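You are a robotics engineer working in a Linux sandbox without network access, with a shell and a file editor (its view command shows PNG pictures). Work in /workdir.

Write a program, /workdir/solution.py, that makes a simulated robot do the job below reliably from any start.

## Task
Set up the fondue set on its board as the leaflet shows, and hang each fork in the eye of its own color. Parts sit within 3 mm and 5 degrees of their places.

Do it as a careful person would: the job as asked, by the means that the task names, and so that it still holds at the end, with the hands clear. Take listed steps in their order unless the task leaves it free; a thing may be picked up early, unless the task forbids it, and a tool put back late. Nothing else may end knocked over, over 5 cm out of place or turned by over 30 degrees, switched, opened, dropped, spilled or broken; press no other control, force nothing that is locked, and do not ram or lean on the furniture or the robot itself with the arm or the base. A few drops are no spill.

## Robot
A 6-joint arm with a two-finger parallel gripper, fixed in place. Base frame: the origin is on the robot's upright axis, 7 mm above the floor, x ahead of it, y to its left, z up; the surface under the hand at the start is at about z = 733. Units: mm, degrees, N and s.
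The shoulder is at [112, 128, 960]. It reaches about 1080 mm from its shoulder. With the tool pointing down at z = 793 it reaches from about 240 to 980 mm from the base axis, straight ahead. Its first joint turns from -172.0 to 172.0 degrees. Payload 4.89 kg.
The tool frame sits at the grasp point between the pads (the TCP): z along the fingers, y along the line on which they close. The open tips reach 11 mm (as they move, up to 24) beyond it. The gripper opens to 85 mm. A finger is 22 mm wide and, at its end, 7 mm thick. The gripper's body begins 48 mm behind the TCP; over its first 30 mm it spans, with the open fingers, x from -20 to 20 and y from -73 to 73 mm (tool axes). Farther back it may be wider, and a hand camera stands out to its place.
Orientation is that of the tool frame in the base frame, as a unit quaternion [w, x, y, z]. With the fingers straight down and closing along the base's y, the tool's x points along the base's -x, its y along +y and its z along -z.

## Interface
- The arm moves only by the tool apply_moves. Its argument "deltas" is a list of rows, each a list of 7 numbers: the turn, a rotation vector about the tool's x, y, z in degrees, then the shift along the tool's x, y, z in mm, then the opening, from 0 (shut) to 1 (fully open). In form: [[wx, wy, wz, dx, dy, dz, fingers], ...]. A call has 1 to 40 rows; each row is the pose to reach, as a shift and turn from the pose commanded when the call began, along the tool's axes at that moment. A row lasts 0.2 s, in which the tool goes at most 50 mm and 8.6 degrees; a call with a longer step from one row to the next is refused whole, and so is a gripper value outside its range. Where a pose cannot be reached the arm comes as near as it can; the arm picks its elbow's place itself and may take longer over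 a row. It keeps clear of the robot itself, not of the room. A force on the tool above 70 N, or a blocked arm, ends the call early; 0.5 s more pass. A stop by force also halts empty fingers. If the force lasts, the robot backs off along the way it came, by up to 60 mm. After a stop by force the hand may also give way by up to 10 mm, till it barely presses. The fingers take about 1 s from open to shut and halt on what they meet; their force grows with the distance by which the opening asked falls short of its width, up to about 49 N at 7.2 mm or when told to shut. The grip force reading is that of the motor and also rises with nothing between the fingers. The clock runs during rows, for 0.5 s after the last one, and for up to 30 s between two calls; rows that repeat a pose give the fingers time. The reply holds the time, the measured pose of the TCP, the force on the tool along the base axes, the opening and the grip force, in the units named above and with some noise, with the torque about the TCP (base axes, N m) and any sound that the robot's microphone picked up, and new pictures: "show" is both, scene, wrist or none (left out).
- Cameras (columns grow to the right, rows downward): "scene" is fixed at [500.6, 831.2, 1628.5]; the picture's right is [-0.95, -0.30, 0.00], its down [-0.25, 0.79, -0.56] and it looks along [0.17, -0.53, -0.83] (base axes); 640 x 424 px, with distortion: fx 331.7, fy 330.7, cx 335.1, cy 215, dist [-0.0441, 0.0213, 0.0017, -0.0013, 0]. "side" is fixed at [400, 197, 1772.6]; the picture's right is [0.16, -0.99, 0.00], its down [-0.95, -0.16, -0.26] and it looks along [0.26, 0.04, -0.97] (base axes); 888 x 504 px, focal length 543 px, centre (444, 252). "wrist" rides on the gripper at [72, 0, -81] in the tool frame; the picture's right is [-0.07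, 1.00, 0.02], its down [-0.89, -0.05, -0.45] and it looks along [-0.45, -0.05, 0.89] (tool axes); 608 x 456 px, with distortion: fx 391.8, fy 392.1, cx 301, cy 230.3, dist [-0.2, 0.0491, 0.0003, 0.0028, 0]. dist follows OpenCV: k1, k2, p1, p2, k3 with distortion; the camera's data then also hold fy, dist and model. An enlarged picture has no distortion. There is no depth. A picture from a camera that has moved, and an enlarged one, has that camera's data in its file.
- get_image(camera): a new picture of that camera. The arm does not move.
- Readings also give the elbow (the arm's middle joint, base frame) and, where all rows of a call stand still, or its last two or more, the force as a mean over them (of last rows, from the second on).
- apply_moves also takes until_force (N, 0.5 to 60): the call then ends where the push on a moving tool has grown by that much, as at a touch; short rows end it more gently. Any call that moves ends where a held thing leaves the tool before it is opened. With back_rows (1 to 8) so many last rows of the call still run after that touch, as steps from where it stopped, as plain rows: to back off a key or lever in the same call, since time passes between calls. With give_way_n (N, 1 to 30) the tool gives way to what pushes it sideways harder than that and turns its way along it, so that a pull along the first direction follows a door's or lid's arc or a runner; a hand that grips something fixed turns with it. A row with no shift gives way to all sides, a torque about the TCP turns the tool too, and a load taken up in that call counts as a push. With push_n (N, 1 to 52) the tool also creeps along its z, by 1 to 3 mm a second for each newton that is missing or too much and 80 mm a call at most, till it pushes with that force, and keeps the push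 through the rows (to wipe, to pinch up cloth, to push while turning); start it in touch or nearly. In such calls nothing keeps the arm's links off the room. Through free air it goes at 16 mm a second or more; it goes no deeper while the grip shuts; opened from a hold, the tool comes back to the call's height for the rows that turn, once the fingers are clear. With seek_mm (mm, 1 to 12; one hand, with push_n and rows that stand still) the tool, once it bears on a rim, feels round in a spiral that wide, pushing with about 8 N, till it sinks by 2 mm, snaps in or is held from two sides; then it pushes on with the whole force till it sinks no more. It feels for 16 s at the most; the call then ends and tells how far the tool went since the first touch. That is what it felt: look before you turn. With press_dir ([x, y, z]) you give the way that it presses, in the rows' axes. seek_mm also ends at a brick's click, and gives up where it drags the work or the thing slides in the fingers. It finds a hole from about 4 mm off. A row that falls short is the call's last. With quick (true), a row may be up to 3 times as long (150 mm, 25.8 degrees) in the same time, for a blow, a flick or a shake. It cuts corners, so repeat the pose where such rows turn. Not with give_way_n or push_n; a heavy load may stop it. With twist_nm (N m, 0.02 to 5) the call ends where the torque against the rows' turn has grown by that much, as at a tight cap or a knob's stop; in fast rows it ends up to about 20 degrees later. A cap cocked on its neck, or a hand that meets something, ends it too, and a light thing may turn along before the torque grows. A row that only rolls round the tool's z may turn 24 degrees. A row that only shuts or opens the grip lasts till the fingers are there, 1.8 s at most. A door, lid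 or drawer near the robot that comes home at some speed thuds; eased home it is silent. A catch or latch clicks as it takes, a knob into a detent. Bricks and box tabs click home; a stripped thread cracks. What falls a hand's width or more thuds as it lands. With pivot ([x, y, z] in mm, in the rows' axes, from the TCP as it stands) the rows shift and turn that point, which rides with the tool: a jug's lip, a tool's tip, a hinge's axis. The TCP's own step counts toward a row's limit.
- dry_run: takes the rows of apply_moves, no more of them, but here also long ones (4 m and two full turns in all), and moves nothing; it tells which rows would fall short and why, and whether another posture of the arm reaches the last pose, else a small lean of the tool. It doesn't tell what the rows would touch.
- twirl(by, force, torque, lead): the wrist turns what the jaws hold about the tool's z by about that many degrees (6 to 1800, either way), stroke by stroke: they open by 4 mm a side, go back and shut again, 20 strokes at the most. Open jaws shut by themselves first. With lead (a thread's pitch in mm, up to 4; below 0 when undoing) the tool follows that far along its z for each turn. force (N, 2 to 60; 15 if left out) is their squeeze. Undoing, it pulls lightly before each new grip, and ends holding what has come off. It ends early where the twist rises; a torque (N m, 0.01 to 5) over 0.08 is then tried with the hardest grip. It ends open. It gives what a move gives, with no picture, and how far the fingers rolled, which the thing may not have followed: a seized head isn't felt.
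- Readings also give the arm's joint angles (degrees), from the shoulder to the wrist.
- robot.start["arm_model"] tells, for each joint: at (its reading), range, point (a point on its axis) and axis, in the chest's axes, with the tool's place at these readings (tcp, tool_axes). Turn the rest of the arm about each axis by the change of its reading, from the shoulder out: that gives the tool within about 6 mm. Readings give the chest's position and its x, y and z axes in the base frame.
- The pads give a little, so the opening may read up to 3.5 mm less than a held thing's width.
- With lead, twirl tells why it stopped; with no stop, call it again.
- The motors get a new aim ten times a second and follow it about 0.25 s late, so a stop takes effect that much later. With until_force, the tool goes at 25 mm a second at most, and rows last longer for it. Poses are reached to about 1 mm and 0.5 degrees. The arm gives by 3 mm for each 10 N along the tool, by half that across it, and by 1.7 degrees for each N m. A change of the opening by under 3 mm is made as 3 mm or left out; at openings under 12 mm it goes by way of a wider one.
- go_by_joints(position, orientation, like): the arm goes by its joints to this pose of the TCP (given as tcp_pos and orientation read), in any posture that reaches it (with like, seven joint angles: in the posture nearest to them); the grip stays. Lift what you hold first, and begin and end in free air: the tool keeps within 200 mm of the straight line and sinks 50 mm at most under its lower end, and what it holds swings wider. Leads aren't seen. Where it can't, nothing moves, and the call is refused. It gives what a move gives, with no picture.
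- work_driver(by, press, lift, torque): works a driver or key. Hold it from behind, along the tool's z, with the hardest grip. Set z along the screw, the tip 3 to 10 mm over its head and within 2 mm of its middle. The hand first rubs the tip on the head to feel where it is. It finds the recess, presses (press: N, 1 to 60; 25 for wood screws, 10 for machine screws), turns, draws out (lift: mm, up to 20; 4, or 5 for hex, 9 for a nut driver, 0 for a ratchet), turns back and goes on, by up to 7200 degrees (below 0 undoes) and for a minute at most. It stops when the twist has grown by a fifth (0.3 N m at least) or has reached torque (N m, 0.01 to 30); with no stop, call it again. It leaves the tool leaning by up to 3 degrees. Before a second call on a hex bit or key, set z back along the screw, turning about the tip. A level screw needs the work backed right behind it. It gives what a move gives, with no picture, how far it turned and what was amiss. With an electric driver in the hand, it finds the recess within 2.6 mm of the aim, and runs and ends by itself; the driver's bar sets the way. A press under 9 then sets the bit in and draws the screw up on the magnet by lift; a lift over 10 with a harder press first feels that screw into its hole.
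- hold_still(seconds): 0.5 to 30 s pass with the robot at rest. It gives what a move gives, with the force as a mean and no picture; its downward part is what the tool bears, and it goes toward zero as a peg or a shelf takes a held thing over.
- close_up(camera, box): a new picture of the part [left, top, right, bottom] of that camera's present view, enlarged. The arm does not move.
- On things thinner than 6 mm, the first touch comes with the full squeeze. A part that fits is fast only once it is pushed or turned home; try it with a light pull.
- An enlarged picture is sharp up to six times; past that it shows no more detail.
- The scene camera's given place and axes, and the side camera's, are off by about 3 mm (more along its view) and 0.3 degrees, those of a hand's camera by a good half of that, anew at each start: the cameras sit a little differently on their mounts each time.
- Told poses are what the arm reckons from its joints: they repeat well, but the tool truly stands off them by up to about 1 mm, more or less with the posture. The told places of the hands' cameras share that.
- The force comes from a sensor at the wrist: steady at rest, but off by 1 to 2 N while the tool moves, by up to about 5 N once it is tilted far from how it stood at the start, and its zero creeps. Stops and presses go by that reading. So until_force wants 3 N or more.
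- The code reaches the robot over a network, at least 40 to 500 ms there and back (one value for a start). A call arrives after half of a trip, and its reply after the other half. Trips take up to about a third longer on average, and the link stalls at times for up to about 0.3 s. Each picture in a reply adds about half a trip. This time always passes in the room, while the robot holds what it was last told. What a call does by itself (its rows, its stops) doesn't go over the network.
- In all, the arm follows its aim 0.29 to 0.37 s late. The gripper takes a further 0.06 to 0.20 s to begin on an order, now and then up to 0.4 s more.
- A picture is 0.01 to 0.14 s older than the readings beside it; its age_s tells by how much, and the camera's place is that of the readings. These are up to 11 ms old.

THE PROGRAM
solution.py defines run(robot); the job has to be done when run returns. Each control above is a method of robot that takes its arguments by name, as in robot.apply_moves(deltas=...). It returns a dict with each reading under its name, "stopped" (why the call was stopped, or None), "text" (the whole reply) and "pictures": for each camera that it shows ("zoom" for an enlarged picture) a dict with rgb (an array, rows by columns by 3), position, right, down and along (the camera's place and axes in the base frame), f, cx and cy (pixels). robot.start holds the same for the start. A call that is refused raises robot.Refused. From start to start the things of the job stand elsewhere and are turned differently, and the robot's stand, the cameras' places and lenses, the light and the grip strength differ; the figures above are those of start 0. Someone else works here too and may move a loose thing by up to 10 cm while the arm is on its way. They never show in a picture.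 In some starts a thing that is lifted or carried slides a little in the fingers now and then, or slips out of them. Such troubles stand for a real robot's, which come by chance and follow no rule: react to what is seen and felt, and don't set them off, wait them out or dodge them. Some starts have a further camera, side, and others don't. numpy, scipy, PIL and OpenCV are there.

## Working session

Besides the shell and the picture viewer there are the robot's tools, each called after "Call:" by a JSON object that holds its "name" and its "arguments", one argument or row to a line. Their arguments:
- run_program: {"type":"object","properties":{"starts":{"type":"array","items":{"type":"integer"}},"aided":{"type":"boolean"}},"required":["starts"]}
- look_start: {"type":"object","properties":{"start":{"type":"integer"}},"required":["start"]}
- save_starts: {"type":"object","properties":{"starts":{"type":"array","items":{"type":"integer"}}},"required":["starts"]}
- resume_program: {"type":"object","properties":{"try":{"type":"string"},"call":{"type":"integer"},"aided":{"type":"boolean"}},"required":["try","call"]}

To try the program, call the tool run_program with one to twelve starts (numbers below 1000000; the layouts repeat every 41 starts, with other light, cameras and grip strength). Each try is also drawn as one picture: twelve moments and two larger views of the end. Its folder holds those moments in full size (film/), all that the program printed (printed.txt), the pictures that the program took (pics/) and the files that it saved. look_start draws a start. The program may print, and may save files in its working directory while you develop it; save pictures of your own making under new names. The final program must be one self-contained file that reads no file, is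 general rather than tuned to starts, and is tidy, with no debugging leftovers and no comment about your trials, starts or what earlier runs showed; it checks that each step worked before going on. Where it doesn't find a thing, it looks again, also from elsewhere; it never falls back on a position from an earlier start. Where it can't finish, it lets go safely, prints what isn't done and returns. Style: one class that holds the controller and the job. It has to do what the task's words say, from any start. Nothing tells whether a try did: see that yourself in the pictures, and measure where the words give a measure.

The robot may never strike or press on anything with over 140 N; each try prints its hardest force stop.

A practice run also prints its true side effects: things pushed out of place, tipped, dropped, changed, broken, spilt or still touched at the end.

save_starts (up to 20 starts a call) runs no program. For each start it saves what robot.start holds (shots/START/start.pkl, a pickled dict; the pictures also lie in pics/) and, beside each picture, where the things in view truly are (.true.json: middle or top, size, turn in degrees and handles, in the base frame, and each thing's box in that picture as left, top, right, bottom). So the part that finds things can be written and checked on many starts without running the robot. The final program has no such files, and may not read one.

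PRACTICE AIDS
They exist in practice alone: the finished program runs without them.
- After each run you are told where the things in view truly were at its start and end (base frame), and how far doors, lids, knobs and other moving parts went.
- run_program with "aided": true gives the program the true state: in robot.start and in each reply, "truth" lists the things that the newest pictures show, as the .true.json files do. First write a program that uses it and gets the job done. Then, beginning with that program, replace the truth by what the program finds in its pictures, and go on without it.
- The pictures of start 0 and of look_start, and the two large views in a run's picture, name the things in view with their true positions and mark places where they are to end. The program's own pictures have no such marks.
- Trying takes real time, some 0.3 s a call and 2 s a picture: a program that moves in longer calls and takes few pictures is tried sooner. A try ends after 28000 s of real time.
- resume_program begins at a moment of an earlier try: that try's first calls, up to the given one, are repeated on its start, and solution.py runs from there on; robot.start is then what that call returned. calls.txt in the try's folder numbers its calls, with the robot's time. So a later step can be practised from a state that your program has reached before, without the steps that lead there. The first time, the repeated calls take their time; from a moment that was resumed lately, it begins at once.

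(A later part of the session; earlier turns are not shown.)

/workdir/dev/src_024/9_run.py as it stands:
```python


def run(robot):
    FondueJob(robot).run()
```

View /workdir/v/a.jpg

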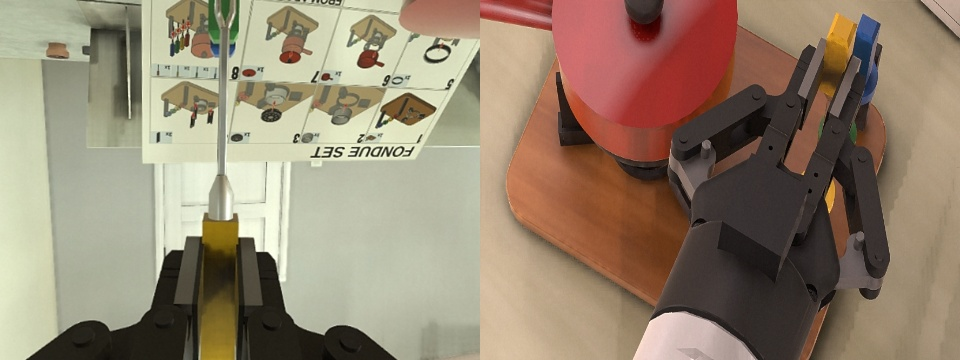

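```bash
cd /workdir && ls src dev && wc -l src/* && cat dev/build.sh && cat src/8_job.py
```

```text
dev:
base.py
build.sh
collect_tail.py
data.py
drag_extra.py
drag_tail.py
drop_extra.py
drop_tail.py
drops.sh
ed.py
hand_tail.py
leaf.py
leaflets.pkl
lg.sh
log_tail.py
m2.py
m3.py
m4.py
m5.py
m6.py
meas.py
mont.py
off_tail.py
pick.py
sim.py
sol_015.py
src_020
src_023
src_024
st.py
stat.py
summ.py
t1.py
t10.py
t11.py
t12.py
t13.py
t14.py
t15.py
t16.py
t17.py
t18.py
t2.py
t3.py
t4.py
t5.py
t6.py
t7.py
t8.py
t9.py
t_prof.py
tr.py
x_tail.py

src:
0_head.py
1_arm.py
2_cam.py
3_shapes.py
4_fit.py
5_search.py
6_plan.py
7_look.py
8_job.py
9_run.py
   111 src/0_head.py
   125 src/1_arm.py
   126 src/2_cam.py
   127 src/3_shapes.py
   191 src/4_fit.py
   234 src/5_search.py
   324 src/6_plan.py
   365 src/7_look.py
   395 src/8_job.py
     4 src/9_run.py
  2002 total
#!/bin/bash
cd /workdir; cat src/[0-8]*.py ${1:-src/9_run.py} > solution.py; python3 -m py_compile solution.py
    # ------------------------------------------------------------------ handling a part

    def above(self, pose, height):
        """The pose, raised in such a way that each finger stays in its plane."""
        return self.shifted(pose, height * (Z - pose[2, 1] * pose[:3, 1]))

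    def take(self, part, grip):
        """Grips a part, if it still lies where it was seen."""
        hover, points = self.above(grip.pick, self.HOVER), self.obstacles(without=part)
        roomy = self.open_above(self.shifted(hover, -22 * Z), self.FULL_GAP + 10, points)
        self.travel(hover, self.FULL_GAP if roomy else grip.gap)
        view = self.close_up(self.body(part.kind, part.pose)[1], 10)
        others = self.bodies(part) + self.holder(part.kind, part.pose)
        turn = 0 if part.kind in self.ROUND else 1
        fit = self.fit([view], part.kind, part.pose, (0.7, 0.7, 0, 0, 0, turn), (2, 1), others)
        if fit.support < 0.3 and fit.seen[0] > 20:
            raise RuntimeError("it no longer lies where it was seen")
        hand = self.inverse(part.pose) @ grip.pick
        part.pose, grip.pick = fit.pose, fit.pose @ hand
        self.set_fingers(grip.gap)
        self.bad_picks.append(grip.pick)
        if not self.line(self.above(grip.pick, 32), pace=5, until_force=6):
            self.settle(self.above(grip.pick, 32))
            self.line(grip.pick, pace=2 if part.fallen else 4, until_force=6)
        if self.tool[2, 3] > grip.pick[2, 3] + 2.5:
            raise RuntimeError("the fingers met something on their way down")
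        self.set_fingers(0)
        if not 0.6 * grip.width - 1.2 < self.gap < grip.width + 3:
            self.set_fingers(grip.gap)
            raise RuntimeError("the fingers did not close on it")
        self.bad_picks.pop()
        offset = (self.inverse(self.tool) @ grip.pick)[:3, 3] * (1, 0, 1)
        self.held, self.hold, self.grip = part, grip, self.pose(offset) @ self.inverse(hand)
        self.emptied += self.bedding(part)
        part.placed = False
        for seat in self.seats:
            seat.done = seat.done and seat.part is not part

    def carry(self, pose):
        """Takes the held part to a pose."""
        goal = pose @ self.inverse(self.grip)
        if self.joints(goal, bend=5) is None:
            raise RuntimeError("it can't be brought there as it lies in the fingers")
        self.travel(goal)

    def measure_grip(self):
        """Sees how the part lies in the fingers; returns by how far it has slid (mm)."""
        part, before = self.held, self.tool @ self.grip
        corners, others = self.body(part.kind, before)[1], self.bodies(part)
        views = [self.close_up(corners, 12),
                 *(self.close_up(np.r_[corners, others[0][1]], 5, camera) for camera in self.fixed)]
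        board = self.fit(views, "board", self.board, (0.5, 0.5, 0, 0, 0, 0.3), (2, 1),
                         [*others[1:], self.body(part.kind, before)])
        if board.support < 0.3 and sum(board.seen) > 100:
            raise RuntimeError("the board is no longer where it was")
        pads = self.tool @ self.pose((self.tip_reach(self.gap) - 8) * Z)
        best = self.fit(views, part.kind, before, (0.5, 0.4, 0.6, 0.5, 0.5, 0.7), (2, 1, 0.7),
                        others, pads)
        for swing, drop in itertools.product((0, -5, 5, -10, 10, -16, 16), (0, 4, 8, 13)):
            if best.support < (0.85 if swing == 0 else 0.65):
                start = self.shifted(pads @ self.turn(swing * Y) @ self.inverse(pads) @ before,
                                     -drop * Z)
                fit = self.fit(views, part.kind, start, (3, 0.4, 4, 1, 3, 1), (6, 4, 2, 1, 0.7),
                               others, pads)
                fit.support -= 0.12 + 0.003 * abs(swing)
                best = max(best, fit, key=lambda fit: fit.support)
        if best.support < 0.3:
            raise RuntimeError("it does not lie in the fingers as it should")
        self.grip = self.inverse(self.tool) @ best.pose
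        return np.linalg.norm(self.body(part.kind, best.pose)[1] - corners, axis=1).max()

    def lower(self, pose, force):
        """Lowers the held part till it bears; returns how far above the pose it then is."""
        goal = pose @ self.inverse(self.grip)
        self.line(self.shifted(goal, -5 * Z), pace=2.5, until_force=force)
        return self.tool[2, 3] - goal[2, 3]

    def press(self, poses, **options):
        """Leads the tool through the poses while it presses down lightly."""
        self.follow(poses, push_n=6, press_dir=(-self.aim[2, :3]).tolist(), **options)
        self.aim = self.tool.copy()

    def insert(self, goal, depth):
        """Brings the held part over its goal, lines it up and lowers it till it is seated."""
        taken = self.grip
        for attempt in range(3):
            for _ in range(3):
                self.carry(self.shifted(goal, (depth + self.POISE) * Z))
                if self.measure_grip() < 2:
                    break
            doubt = max((self.tool @ (self.grip - taken))[2, 3], 0)     # nothing slides upward
            slack = min(2.5 + doubt + attempt, 5.5)
            self.settle(self.shifted(goal, (depth + 9) * Z) @ self.inverse(self.grip))
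            short = self.lower(goal, 6)
            if short > slack and attempt == 1:
                self.press([self.aim] * 3, seek_mm=5)
                drift = (self.tool @ self.grip - goal)[:3, 3] * (1, 1, 0)
                short = self.lower(self.shifted(goal, drift), 6)
            if short < -4:
                raise RuntimeError("nothing bears it where it should sit")
            if short < slack:
                return
        raise RuntimeError("it did not go into its place")

    def twist(self, goal):
        """Turns the held fork in its eye."""
        start, end = self.shifted(self.held.pose, 2 * Z), self.shifted(goal, 2 * Z)
        self.follow([self.between(start, end, share) @ self.inverse(self.grip)
                     for share in np.linspace(0, 1, 28)])
        self.lower(goal, 4)

    def release(self):
        self.held.pose, self.held = self.tool @ self.grip, None
        self.set_fingers(self.hold.gap)
        self.rise(self.HOVER)

    def rise(self, height):
        goal = self.drawn_in(self.shifted(self.aim, height * Z))
        stopped = goal is not None and self.line(goal, pace=12)
        if stopped and self.held:
            raise RuntimeError(stopped)

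    def put_down(self, pose):
        """Sets the held part down on the table, with the tool at or just above a pose."""
        part = self.held
        try:
            self.rise(40)
            self.travel(self.shifted(pose, 35 * Z))
        except RuntimeError as setback:
            print(f"{part.kind}: {setback}")
            pose = self.shifted(self.aim, (pose[2, 3] + 10 - self.aim[2, 3]) * Z)
        if self.held:
            sink = np.clip(self.tip_height(pose, self.gap) - self.table - 1, 0, 3)
            self.line(self.shifted(pose, -sink * Z), pace=2.5, until_force=5)
            self.release()
            part.fallen = True

    def lose_part(self):
        """Notes that the held part has fallen, and about where."""
        part, self.held = self.held, None
        part.pose, part.fallen = self.tool @ self.grip, True
        part.pose[2, 3] -= self.body(part.kind, part.pose)[1][:, 2].min() - self.table
        self.opening = self.hold.gap
        raise RuntimeError("it has slipped out of the fingers")

    # ------------------------------------------------------------------ the job

    def all_seats(self):
        """The parts' places on the board in the leaflet's order, with how deep each goes in."""
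        def seat(kind, pose, depth):
            return Record(kind=kind, pose=pose, depth=depth, part=None, done=False, tries=0)

        def central(kind, height, depth, turn=0):
            return seat(kind, self.pose(self.SEAT + height * Z, turn * Z), depth)

        return [central("cup", 16, 7), central("cover", 37, 7),
                *(seat("leg", self.socket(angle, 16), 20) for angle in self.SOCKETS),
                central("ring", 87.6, 8), central("pot", 96.3, 8, 200), central("lid", 151.3, 7),
                *(seat(f"{colour} fork", self.pose(eye), 93)
                  for colour, eye in zip(self.colours, self.EYES))]

    def home(self, seat):
        return self.board @ self.sized(seat.pose)

    def fork_order(self, seats):
        """The eyes in the order in which the hand, leaning along their bar, meets no hung fork."""
        points = self.obstacles()

        def effort(order):
            spots = [self.apply(self.board, (seat.pose[:3, 3] + 32 * Z) * self.scale)
                     for seat in order]
            heading = self.heading(spots[0] - spots[-1])
            return sum(min(self.effort(self.hand_pose(spot, heading, 55), 20, points, 125), 70)
                       for spot in spots)

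        return min(seats, seats[::-1], key=effort)

    def goals(self, seat):
        """The poses, with their costs, in which a part may be set down on its seat."""
        home = self.home(seat)
        if seat.kind in self.ROUND:
            return [(0, self.pose(home[:3, 3], a * Z)) for a in range(0, 360, 15)]
        if seat.kind == "leg":
            return [(0, home), (0, home @ self.turn(180 * Z))]
        period = 360 if seat.kind == "pot" else 180
        turns = sorted((abs(self.wrapped(a, period)), a) for a in range(0, 360, 15))
        return [(50 * (left > 0) + left / 6, home @ self.turn(a * Z)) for left, a in turns]

    def free_places(self, part, stance):
        """Poses, with their costs, in which a part can rest so on a free spot of the table."""
        shadow = self.thinned(self.cloud(part, stance), 12)
        steps, headings = np.arange(-450, 450, 20), np.arange(0, 360, 20)[:, None] * Z
        spots = self.board[:3, 3] + self.box_corners(steps, steps, (0,))
        spots = spots[self.on_table(spots) > 50]
        shadows = spots[:, None, None] + shadow @ self.matrices(-headings)
        tree = cKDTree(self.obstacles(without=part)[:, :2])
        room = np.minimum(tree.query(shadows[..., :2], distance_upper_bound=50)[0].min(2), 50)
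        detour = sum(np.linalg.norm(spots - end[:3, 3], axis=1) for end in (part.pose, self.board))
        stretch = np.abs(np.hypot(*(spots - self.arm.base)[:, :2].T) - 620)
        brink = np.maximum(110 - self.on_table(spots), 0)
        costs = (50 - room) / 2 + (detour / 60 + stretch / 20 + brink / 5)[:, None]
        places = {}
        for i, j in sorted(np.argwhere(room > 16).tolist(), key=lambda pair: costs[tuple(pair)]):
            cell = (j, *spots[i, :2] // 100)
            if cell not in places and len(places) < 150:
                places[cell] = costs[i, j], self.pose(spots[i], headings[j]) @ stance
        return places.values()

    def handy_places(self, part, stance, goals, rise):
        """Free places, with costs that tell how well a part gets from there to its goals."""
        lift = -self.middle(part, stance) * (1, 1, 0) - self.body(part.kind, stance)[1].min(0) * Z
        stance = self.shifted(stance, lift)
        points, hands = self.obstacles(self.middle(part, goals[0][1]), part), []
        grips = (grip for grip in self.grips(Record(kind=part.kind, pose=stance), goals[0][1])
                 if grip.gap > grip.width + 10 and self.tip_height(grip.pick, grip.gap) > 0.9)
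        for grip in itertools.islice(grips, 30):
            hand, gaps = self.inverse(stance) @ grip.pick, (grip.width, grip.gap)
            efforts = [cost + self.effort(goal @ hand, gaps, points, rise)
                       for cost, goal in goals[:10]]
            hands.append((grip.cost + min(150, *efforts), hand, grip.gap))
        hands = sorted(hands, key=lambda item: item[0])[:3]
        places = [(cost + min(later + self.effort(pose @ hand, gap, points, self.HOVER)
                              for later, hand, gap in hands), pose)
                  for cost, pose in self.free_places(part, stance)]
        return sorted((place for place in places if place[0] < np.inf), key=lambda place: place[0])

    def lay_aside(self, part, goals, rise):
        """Puts a part where it can be gripped for its goals; returns whether there was a way."""
        stances = [] if part.kind.endswith("fork") else [np.eye(4)]
        if part.kind.endswith(self.SLIM):
            stances.append(max((self.turn(90 * X, a * Z) for a in range(0, 360, 90)),
                               key=lambda face: face[2, :3] @ part.pose[2, :3]))
        best = None
        for stance in stances:
            places = self.handy_places(part, stance, goals, rise)[:25]
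            if places:
                best = self.plan(part, places, self.HOVER, best.total if best else np.inf) or best
        if best:
            self.take(part, best)
            self.put_down(best.goal @ self.inverse(self.grip))
        return best is not None

    def drag(self, part):
        """Slides a part into the open under the finger tips; returns whether there was a way."""
        points = self.obstacles(self.middle(part), part)
        for shift, touch in itertools.product(self.slides(part), self.touches(part)[:60]):
            shares = np.linspace(0, 1, int(np.linalg.norm(shift) / 4) + 2)
            way = [self.shifted(touch, share * shift) for share in shares]
            if (all(self.effort(pose, 0, points, self.HOVER) < np.inf for pose in way[::-2])
                    and self.open_above(touch, 0, points) and self.open_above(way[-1], 0, points)):
                self.travel(self.climb(touch, touch[2, 3] + 170)[-1], 0)
                self.set_fingers(0)
                self.travel(self.shifted(touch, 20 * Z))
                if not self.line(touch, pace=2, until_force=5):
                    self.press([touch] * 5 + way)
                    part.pose, part.fallen = self.shifted(part.pose, shift), True
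                self.rise(self.HOVER)
                return True
        return False

    def lid_on_top(self):
        return any(part.kind == "lid" and part.pose[2, 3] > self.table + 110
                   for part in self.known())

    def measure_seated(self, seat, turn, swings, slant):
        """Measures the part that was set on a seat, with about that turn against the board."""
        part, home, others = seat.part, self.home(seat), self.bodies(seat.part)
        kind = "handle" if part.kind == "pot" and self.lid_on_top() else part.kind
        start = self.pose(home[:3, 3], (self.heading(self.board[:, 0]) + turn) * Z)
        lean, spin = 2.5 if kind.endswith(self.SLIM) else 0.5, 0 if kind in self.ROUND else 6
        views = self.look(self.body(kind, start)[1], 15, swings, 290, slant)
        seated = self.fit(views, kind, start, (0.5, 0.5, 0.3, lean, lean, spin),
                          (5, 3, 1.5, 0.7) if spin else (2, 1, 0.7), others)
        free = self.fit(views, kind, start, (5, 5, 5, 5, 5, spin), (8, 5, 3, 1.5, 0.7), others)
        fit = free if 0.75 * free.support > seated.support else seated
        part.pose, error = fit.pose, self.inverse(home) @ fit.pose
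        part.placed = (fit.support > 0.4 and np.linalg.norm(error[:3, 3]) < 2.7
                       and self.angle(error[:3, 2], Z) < 4.5)
        part.fallen = not part.placed
        twist = self.wrapped(self.heading(error[:, 0]), 360 if part.kind == "pot" else 180)
        seat.done = part.placed and (part.kind in (*self.ROUND, "leg") or abs(twist) < 3.5)

    def examine(self, seat):
        """Checks that a seat's part is in place and turned right, and looks twice if it isn't."""
        turn = self.heading(seat.part.pose[:, 0]) - self.heading(self.board[:, 0])
        self.measure_seated(seat, turn, (-55, 55), 28)
        if not seat.part.placed:
            self.track_board()
        if not seat.done:
            self.measure_seated(seat, turn, (30, -30), 14)

    def free_up(self, part, goals, rise):
        """Does the next best thing for a part on which the hand finds no grip for its goals."""
        tried, part.laid = part.laid, True
        if self.lay_aside(part, goals, rise) or not tried:
            return
        if self.leeway < 10 or not self.drag(part):
            if self.leeway >= 20:
                raise LookupError(f"there is no way to grip the {part.kind}")
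            self.leeway += 10

    def install(self, seat):
        """One try at bringing a part onto its seat, or at turning it right there."""
        if seat.kind == "pot" and self.lid_on_top():
            lid = next(other for other in self.seats if other.kind == "lid")
            part = lid.part if lid.part.placed else self.find("lid")
            self.free_up(part, self.goals(lid), self.HOVER)
            return
        part = seat.part if seat.part and seat.part.placed else self.find(seat.kind)
        goals, depth = self.goals(seat), seat.depth * self.scale
        hanging = part.placed and part.kind.endswith("fork")
        rise = 0 if hanging else depth + self.POISE
        grip = self.plan(part, goals, rise, np.inf if part.placed or part.laid else 120)
        if grip is None:
            self.free_up(part, goals, rise)
            return
        self.take(part, grip)
        seat.part, part.laid = part, False
        if hanging:
            self.twist(grip.goal)
        else:
            self.rise(40)
            self.insert(grip.goal, depth)
        self.release()
        part.pose, self.leeway = grip.goal, 0
        self.examine(seat)

    def take_stock(self):
        """After a setback: frees the hand, and checks the board and what may be upset on it."""
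        if self.held:
            self.bad_picks.append(self.hold.pick)
            self.put_down(self.hold.pick)
        self.rise(self.HOVER)
        self.track_board()
        for kind in {part.kind for part in self.known() if part.fallen}:
            self.find(kind)
        done = [seat for seat in self.seats if seat.done]
        stack = [seat for seat in done if not seat.kind.endswith("fork")]
        for seat in stack[-1:]:
            self.examine(seat)

    def assemble(self):
        """Works through the seats in their order, going back to any whose part has been upset."""
        upset = False
        while not all(seat.done for seat in self.seats):
            seat = next(seat for seat in self.seats if not seat.done)
            seat.tries += 1
            if seat.tries > 20:
                raise LookupError(f"no way was found to put the {seat.kind} in its place")
            try:
                if upset:
                    self.take_stock()
                    upset = False
                    continue
                self.install(seat)
                if all(seat.done for seat in self.seats):
                    for uncovered in self.seats[:5:-1]:
                        self.examine(uncovered)
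            except self.setbacks as setback:
                print(f"{seat.kind}: {setback}")
                upset = True

    def prepare(self):
        """Gets to know the scene, and settles the order of the forks."""
        for _ in range(3):
            try:
                self.explore()
                self.seats[-4:] = self.fork_order(self.seats[-4:])
                return
            except self.setbacks as setback:
                print(f"Looking around: {setback}")
        raise LookupError("the board could not be found and measured")

    def draw_back(self):
        """Sets down what the hand may still hold, and takes the arm clear of the work."""
        if self.held:
            self.put_down(self.hold.pick)
        bearing = self.bearing(self.aim[:3, 3])
        spot = self.arm.base + 330 * self.direction(bearing)
        self.travel(self.hand_pose((*spot[:2], self.table + 330), bearing))

    def run(self):
        """Does the job, and whatever comes of it, draws back and tells what is not done."""
        try:
            self.prepare()
            self.assemble()
        except Exception as trouble:
            print(f"Giving up: {trouble}")
        try:
            self.draw_back()
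        except self.setbacks as trouble:
            print(f"Drawing back: {trouble}")
        undone = [seat.kind for seat in self.seats if not seat.done]
        print(f"Not done: {', '.join(undone)}" if undone else "The fondue set is set up.")
```

```bash
cd /workdir && cat src/6_plan.py
```

```text
    # ------------------------------------------------------------------ room for the hand

    @staticmethod
    def thinned(points, spacing):
        """The highest of the points in each cell of a grid."""
        points = points[np.argsort(-points[:, 2])]
        cells = (points // spacing).astype(np.int64) @ (1, 1 << 14, 1 << 28)
        return points[np.unique(cells, return_index=True)[1]]

    @classmethod
    def surface(cls, shape, spacing=2):
        patches = []
        for a, b, c, d in shape.corners[shape.faces]:
            lengths = np.linalg.norm([[b - a, c - d], [d - a, c - b]], axis=2).max(1)
            across, along = (lengths / spacing + 2).astype(int)
            patches.extend(np.linspace(np.linspace(a, b, across), np.linspace(d, c, across), along))
        return cls.thinned(np.concatenate(patches), spacing)

    def all_surfaces(self):
        """Points on each kind of thing, and on what may lie under a fork on its rest."""
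        def slab(x, y, width, depth, low, high):
            return self.block([(width / 2, depth / 2, z) for z in (low, high)], None,
                              self.pose((x, y, 0)))

        roof = [[(x, y, z) for y, z in ((-6, 0), (140, 254), (205, 0))] for x in (-206, 206)]
        surfaces = {kind: self.surface(shape) for kind, shape in self.shapes.items()}
        surfaces["board"] = self.surface(self.joined(
            self.shapes["board"], slab(0, 0, 250, 180, 8, 16), slab(98, 0, 16, 154, 108, 115)))
        surfaces["rest"] = self.surface(self.joined(
            slab(0, 0, 80, 140, 0, 5), slab(0, -54, 80, 40, 0, 15), slab(0, 35, 80, 46, 0, 20)))
        surfaces["slot"] = self.surface(slab(0, 0, 60, 44, -5, 17))
        surfaces["leaflet"] = self.surface(
            self.loft([[(-206, 110, 80)] * 3, *roof, [(206, 110, 80)] * 3], None), 8)
        return surfaces

    def cloud(self, part, pose=None):
        """Points on a part, where it is or at another pose."""
        pose = part.pose if pose is None else pose
        return self.apply(pose, self.surfaces[part.kind] * self.scale)

    def bedding(self, part):
        """The piece of the rack or rest, if any, that a part lies in, as (kind, pose)."""
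        if self.holder(part.kind, part.pose):
            return [("slot", part.pose)]
        if (part.kind.endswith("fork") and abs(part.pose[2, 2]) < 0.3 and not part.fallen
                and part.pose[2, 3] > self.table + 11):
            return [("rest", self.pose((*part.pose[:2, 3], self.table),
                                       (self.heading(part.pose[:3, 2]) + 90) * Z))]
        return []

    def obstacles(self, near=None, without=None):
        """Points on all that stands on the table, closely spaced around one place."""
        things = [] if self.board is None else [("board", self.board)]
        things += [(part.kind, part.pose) for part in self.known(without)]
        things += [(kind, self.shifted(pose, -self.leeway * Z))
                   for kind, pose in sum(map(self.bedding, self.known()), self.emptied)]
        points = np.concatenate([self.scenery] + [self.apply(pose, self.surfaces[kind] * self.scale)
                                                  for kind, pose in things])
        close = points[:0] if near is None else points[np.linalg.norm(points - near, axis=1) < 85]
        return np.r_[self.thinned(points, 8), close]

    def on_table(self, points):
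        """How far points lie within the borders of the table."""
        return np.min([offset - points @ normal for normal, offset in self.borders], 0)

    # For the nine blocks of the fingers, the camera, the hand's body and four points on the arm:
    RADII = [0] * 9 + [0, 41, 62, 70, 70, 50]               # how far each is padded
    MARGINS = [1] * 4 + [2] * 5 + [5, 4, 6, 6, 6, 6]        # the least room that each needs

    def distances(self, frame, blocks, points):
        """How far each block, given by its corners in a frame, is from points, table and walls."""
        local = self.apply(self.inverse(frame), points).astype(np.float32)
        for block in blocks:
            corners = self.apply(frame, block)
            near = local[points[:, 2] > corners[:, 2].min() - (100 if len(block) < 3 else 25)]
            outside = near - np.clip(near, block.min(0), block.max(0))
            yield min(np.einsum("ij,ij->i", outside, outside).min(initial=1e6) ** 0.5,
                      corners[:, 2].min() - self.table,
                      *(offset + 2 * self.leeway - (corners @ normal).max()
                        for normal, offset in self.fences))

    def room(self, pose, gaps, points):
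        """The free room around fingers, palm, camera, wrist and forearm, at one or more gaps."""
        x, y, z = self.mount[:3, 3]
        fingers = map(np.concatenate, zip(*map(self.finger_blocks, np.atleast_1d(gaps))))
        camera = self.box_corners((-57, x + 27), (y - 18, y + 18), (-128, max(z + 3, -80)))
        corners = self.skeleton(self.joints(pose, bend=0))[1]
        knots = self.apply(self.inverse(pose), [*corners[3:], 0.3 * corners[2] + 0.7 * corners[3]])
        room = self.distances(pose, [*fingers, camera, np.outer((-200, -115), Z), *knots[:, None]],
                              points)
        return (distance - radius for distance, radius in zip(room, self.RADII))

    def ease(self, pose, gaps, points):
        """The least room around the hand and arm, counted in margins; zero if it is too little."""
        least = np.inf
        for distance, margin in zip(self.room(pose, gaps, points), self.MARGINS):
            least = min(least, distance / margin)
            if least < 0.8:
                return 0
        return least

    def climb(self, pose, level):
        """Poses that lead from a pose up to a level, drawn in where they are out of reach."""
        heights = np.linspace(0, level - pose[2, 3], int(abs(level - pose[2, 3]) / 22) + 2)
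        poses = (self.drawn_in(self.shifted(pose, height * Z)) for height in heights[1:])
        return [pose for pose in poses if pose is not None]

    def open_above(self, pose, gaps, points):
        """Whether the hand can come down to a pose, and go up from it, without meeting anything."""
        return all(self.ease(step, gaps, points) for step in self.climb(pose, pose[2, 3] + 170))

    def route(self, goal, level, inward):
        """Poses that lead across by the joints, on a level and in a curve, to above the goal."""
        def on_level(pose, inward=0):
            shift = (level - pose[2, 3]) * Z - inward * self.direction(self.bearing(pose[:3, 3]))
            pose = self.drawn_in(self.shifted(pose, shift))
            return None if pose is None else self.joints(pose, bend=0)

        first, last = on_level(self.aim), on_level(goal)
        if first is None or last is None:
            return None
        middle = on_level(self.skeleton((first + last) / 2)[0], inward)
        bulge = 0 if middle is None else 4 * middle - 2 * (first + last)
        for count in itertools.count(2, 3):
            poses = [self.skeleton(first + (last - first) * share + bulge * share * (1 - share))[0]
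                     for share in np.linspace(0, 1, count)]
            steps = np.linalg.norm([self.step(a, b) for a, b in zip(poses, poses[1:])], axis=2)
            if np.all(steps < (7.5, 35 if self.held else 45)):
                reachable = all(self.joints(pose, bend=4) is not None for pose in poses)
                return poses if reachable else None

    def travel(self, goal, gap=None):
        """Goes up, across and down to a pose, as low as there is room for the hand and its load.

        Empty fingers take on a new gap on their way across.
        """
        points, gap = self.obstacles(without=self.held), self.opening if gap is None else gap

        def room(pose):
            least = min(self.room(pose, (self.gap, max(gap, self.gap * bool(self.held))), points))
            if self.held:
                load = self.shapes[self.held.kind].corners * self.scale
                least = min(least, *self.distances(pose @ self.grip, [load], points))
            return least

        lowest, best = max(self.aim[2, 3], goal[2, 3]), (np.inf, 0, None)
        levels = np.arange(lowest, max(lowest + 1, self.table + 420), 25)
        for level, inward in itertools.product(levels, (0, 60, -60, 120)):
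            cost = (level - lowest) / 15 + abs(inward) / 60
            poses = cost < best[0] and self.route(goal, level, inward)
            least = min(map(room, poses)) if poses else 0
            if least > 3:
                cost += max(22 - least, 0) ** 2 / 8
                if self.held:
                    inside = self.on_table(np.array(poses)[:, :3, 3])
                    cost += np.maximum(min(*inside[[0, -1]], 120) - inside, 0).max() / 10
                best = min(best, (cost, level, poses), key=lambda way: way[0])
        _, level, poses = best
        if poses is None:
            raise RuntimeError("there is no free way for the arm")
        up = self.climb(self.aim, level)
        way = up + poses + self.climb(goal, level)[::-1] + [goal]
        gaps, self.opening = [self.opening] * len(up), gap
        stopped = self.follow(way, gaps)
        if stopped:
            if "blocked" in stopped:
                reached = np.argmin([np.linalg.norm((pose - self.tool)[:3, 3]) for pose in way])
                self.line(way[max(reached - 1, 0)]) or self.follow(way[:reached][::-1])
                self.fences = [(normal, offset - 15) for normal, offset in self.fences]
            raise RuntimeError(stopped)

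    # ------------------------------------------------------------------ choosing a grip

    def lying_holds(self, part, rough):
        """Ways to hold a fork or leg that lies; rough ones only serve to lay it down elsewhere."""
        def hold(cost, z, half, width, depths, roll=0, turn=0):
            frame = self.turn((up + roll) * Z) @ self.pose((half, 0, z), 90 * Y, turn * Z)
            span = self.direction(abs(roll)) @ (width, 2 * half, 0)
            return cost + abs(roll) / 2, frame, span, depths

        up = max(range(0, 360, 90), key=lambda a: part.pose[2, :3] @ self.direction(a))
        rolls = (0, -10, 10, -20, 20, -40, 40) if rough else (0,)
        if part.kind == "leg":
            half, width = (3, 24) if up % 180 else (12, 6)
            depths = (2 * half - 1.4, half + 0.5)
            holds = [hold(2 * rank, z, half, width, depths, roll) for roll in rolls[:3]
                     for rank, z in enumerate((60, 50, 68, 38, 25, 12))]
            spare = [hold(15, 40, half, 80, depths, turn=90)]
        else:
            holds = [hold(2 * rank, z, 6.5, 13, (15.5, 11.6, 9, 6.8), roll) for roll in rolls
                     for rank, z in enumerate((25, 32, 19, 40, 50, 9))]
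            spare = [hold(20, z, 1.5, 3, (6.5, 4), roll) for roll in rolls for z in (-30, -55)]
        return [(cost, frame @ self.turn(a * Z), width, depths)
                for cost, frame, width, depths in holds + spare * rough for a in (0, 180)]

    def holds(self, part, goal):
        """Ways to hold a part: (cost, frame on top of what is gripped, its width, depths of grip).

        The fingers close along the frame's y.
        """
        around, quarters = range(0, 360, 15), range(0, 360, 90)
        if part.kind in ("cup", "cover", "lid"):
            top, width, depths = {"cup": (28, 54, (13, 10, 7)), "cover": (17, 54, (8.5,)),
                                  "lid": (39, 25.8, (17, 13))}[part.kind]
            holds = [(0, self.pose(top * Z, a * Z), width, depths) for a in around]
        elif part.kind in ("ring", "pot"):
            top, radius, depths = {"ring": (16, 51.4, (12,)), "pot": (62, 58, (24,))}[part.kind]
            holds = [(0, self.pose(radius * self.direction(a) + top * Z, (a + side) * Z), 5, depths)
                     for a in around for side in (90, -90)]
        elif part.pose[2, 2] < 0.7:
            holds = self.lying_holds(part, bool(goal[2, 2] < 0.5))
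        elif part.kind == "leg":
            holds = [(0, self.pose(80 * Z, a * Z), 24, (30, 22)) if a % 180 else
                     (30, self.pose(80 * Z, a * Z), 6, (30, 22)) for a in quarters]
        else:
            holds = [(0, self.pose(57 * Z, a * Z), 13, (20, 14)) for a in quarters]
        return [(cost, part.pose @ self.sized(frame), width * self.scale,
                 np.multiply(depths, self.scale)) for cost, frame, width, depths in holds]

    def grips(self, part, goal):
        """All the poses in which the hand might take a part to a goal, the handiest first."""
        down = -part.pose[:3, :3] @ goal[2, :3]         # the direction that is to point down
        slant = 0.6 * self.angle(down, -Z)
        pad = self.box_corners(np.linspace(-11, 11, 12), (0,), np.linspace(-36, 0, 19))
        grips = []
        for cost, frame, width, depths in self.holds(part, goal):
            cost += 150 * frame[2, 1] ** 2
            cost += 25 * sum(np.linalg.norm(bad[:3, 3] - frame[:3, 3]) < 25
                             and abs(bad[:3, 1] @ frame[:3, 1]) > 0.9 for bad in self.bad_picks)
            for tilt, (rank, depth) in itertools.product(range(-50, 51, 5), enumerate(depths)):
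                hand = self.hand_pose((0, 0, 0), 0, tilt)
                points = self.apply(hand, pad + self.tip_reach(width) * Z)
                top = points[:, 2].min() + depth
                hand[:3, 3] = -points[points[:, 2] < top, 0].mean(), 0, -top
                pick = frame @ hand
                lean = self.angle(pick[:3, 2], down)
                grips += [Record(pick=pick, width=width, gap=width + slack,
                                 cost=cost + 4 * rank ** 2 + 0.6 * abs(lean - slant) + extra)
                          for slack, extra in ((14, 0), (8, 3), (4, 8))
                          if 12 < width + slack <= self.FULL_GAP and lean < 82]
        return sorted(grips, key=lambda grip: grip.cost)

    def effort(self, pose, gaps, points, rise):
        """How awkward it is to come down to a pose from so high above; infinite if it can't be."""
        angles, above = self.joints(pose), self.joints(self.shifted(pose, rise * Z))
        if angles is None or above is None or abs(angles[5]) > 168:
            return np.inf
        ease = self.ease(pose, gaps, points)
        return ((max(60 / ease - 15, 0) if ease else np.inf) + abs(angles[5]) / 15
                + 0.7 * max(28 - min(angles[2], above[2]), 0) + max(abs(angles[4] - 90) - 60, 0))

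    def covered(self, part):
        """Whether a part would catch on something if it were lifted."""
        own, points = self.cloud(part), self.obstacles(self.middle(part), part)
        beneath = cKDTree(own[:, :2]).query_ball_point(points[:, :2], 3)
        return sum(bool(below) and point[2] > own[below, 2].max() + 12
                   for point, below in zip(points, beneath)) > 2

    def plan(self, part, goals, rise, limit=np.inf):
        """The best grip with which to bring a part to one of the goals, given as (cost, pose)."""
        here = self.obstacles(self.middle(part))
        there = self.obstacles(self.middle(part, goals[0][1]), part)
        best, known = None, {}

        def recall(test, pose, gaps, *more):
            key = (test, gaps, *(pose[:3] * 20).round().astype(int).flat)
            if key not in known:
                known[key] = test(pose, gaps, *more)
            return known[key]

        for grip in [] if self.covered(part) else self.grips(part, goals[0][1]):
            if grip.cost + goals[0][0] >= limit:
                break
            taken = grip.cost + self.effort(grip.pick, grip.gap, here, self.HOVER)
            hand, gaps = self.inverse(part.pose) @ grip.pick, (grip.width, grip.gap)
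            for cost, goal in goals:
                if taken + cost >= limit:
                    break
                total = taken + cost + recall(self.effort, goal @ hand, gaps, there,
                                              max(rise, self.HOVER))
                if total < limit and all(recall(self.open_above, end, gaps, there)
                                         for end in (grip.pick, goal @ hand)):
                    best, limit, grip.goal, grip.total = grip, total - 1, goal, total
        return best

    def touches(self, part):
        """Poses that bring the tips of the shut fingers just over a part, the handiest first."""
        own, points = self.cloud(part), self.obstacles(self.middle(part))
        tips = self.box_corners((-10, 10), (0,), (self.tip_reach(0),))
        found = []
        for top in self.random.choice(self.thinned(own, (6, 6, 1e4)), 4000):
            tilt = self.random.choice(range(-50, 51, 10))
            hand = self.hand_pose((0, 0, 0), self.random.uniform(0, 360), tilt)
            ends = self.apply(hand, tips)
            hand[:3, 3] = top + 4 * Z - ends[ends[:, 2] < ends[:, 2].min() + 1].mean(0)
            found.append((self.effort(hand, 0, points, self.HOVER) + abs(tilt) / 5
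                          + np.linalg.norm((top - own.mean(0))[:2]), hand))
        return [hand for cost, hand in sorted(found, key=lambda item: item[0]) if cost < np.inf]

    def slides(self, part):
        """Level shifts that bring a part further into the open, the most helpful first."""
        own, middle = self.cloud(part), self.middle(part)
        points, tree = self.obstacles(middle, part), cKDTree(own)
        points = points[points[:, 2] > own[:, 2].min() + 3]

        def contacts(shift):
            return np.sum(tree.query(points - shift, distance_upper_bound=3)[0] < 3)

        def openness(shift):
            spot = middle + shift
            room = np.linalg.norm((points - spot)[:, :2], axis=1) - 0.4 * (points - spot)[:, 2]
            stretch = max(np.hypot(*(spot - self.arm.base)[:2]) - 850, 0)
            return min(room.min(), self.on_table(spot), 80) - stretch / 2

        shifts, at_first = [], contacts(0)
        for direction in self.direction(np.arange(0, 360, 15)):
            for shift in np.outer(range(5, 101, 5), direction):
                if (contacts(shift) > at_first + 2
                        or self.on_board(middle, -10) and not self.on_board(middle + shift, -10)):
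                    break
                shifts.append(shift)
        return sorted((shift for shift in shifts if openness(shift) > openness(0) + 4),
                      key=lambda shift: np.linalg.norm(shift) / 10 - openness(shift))
```

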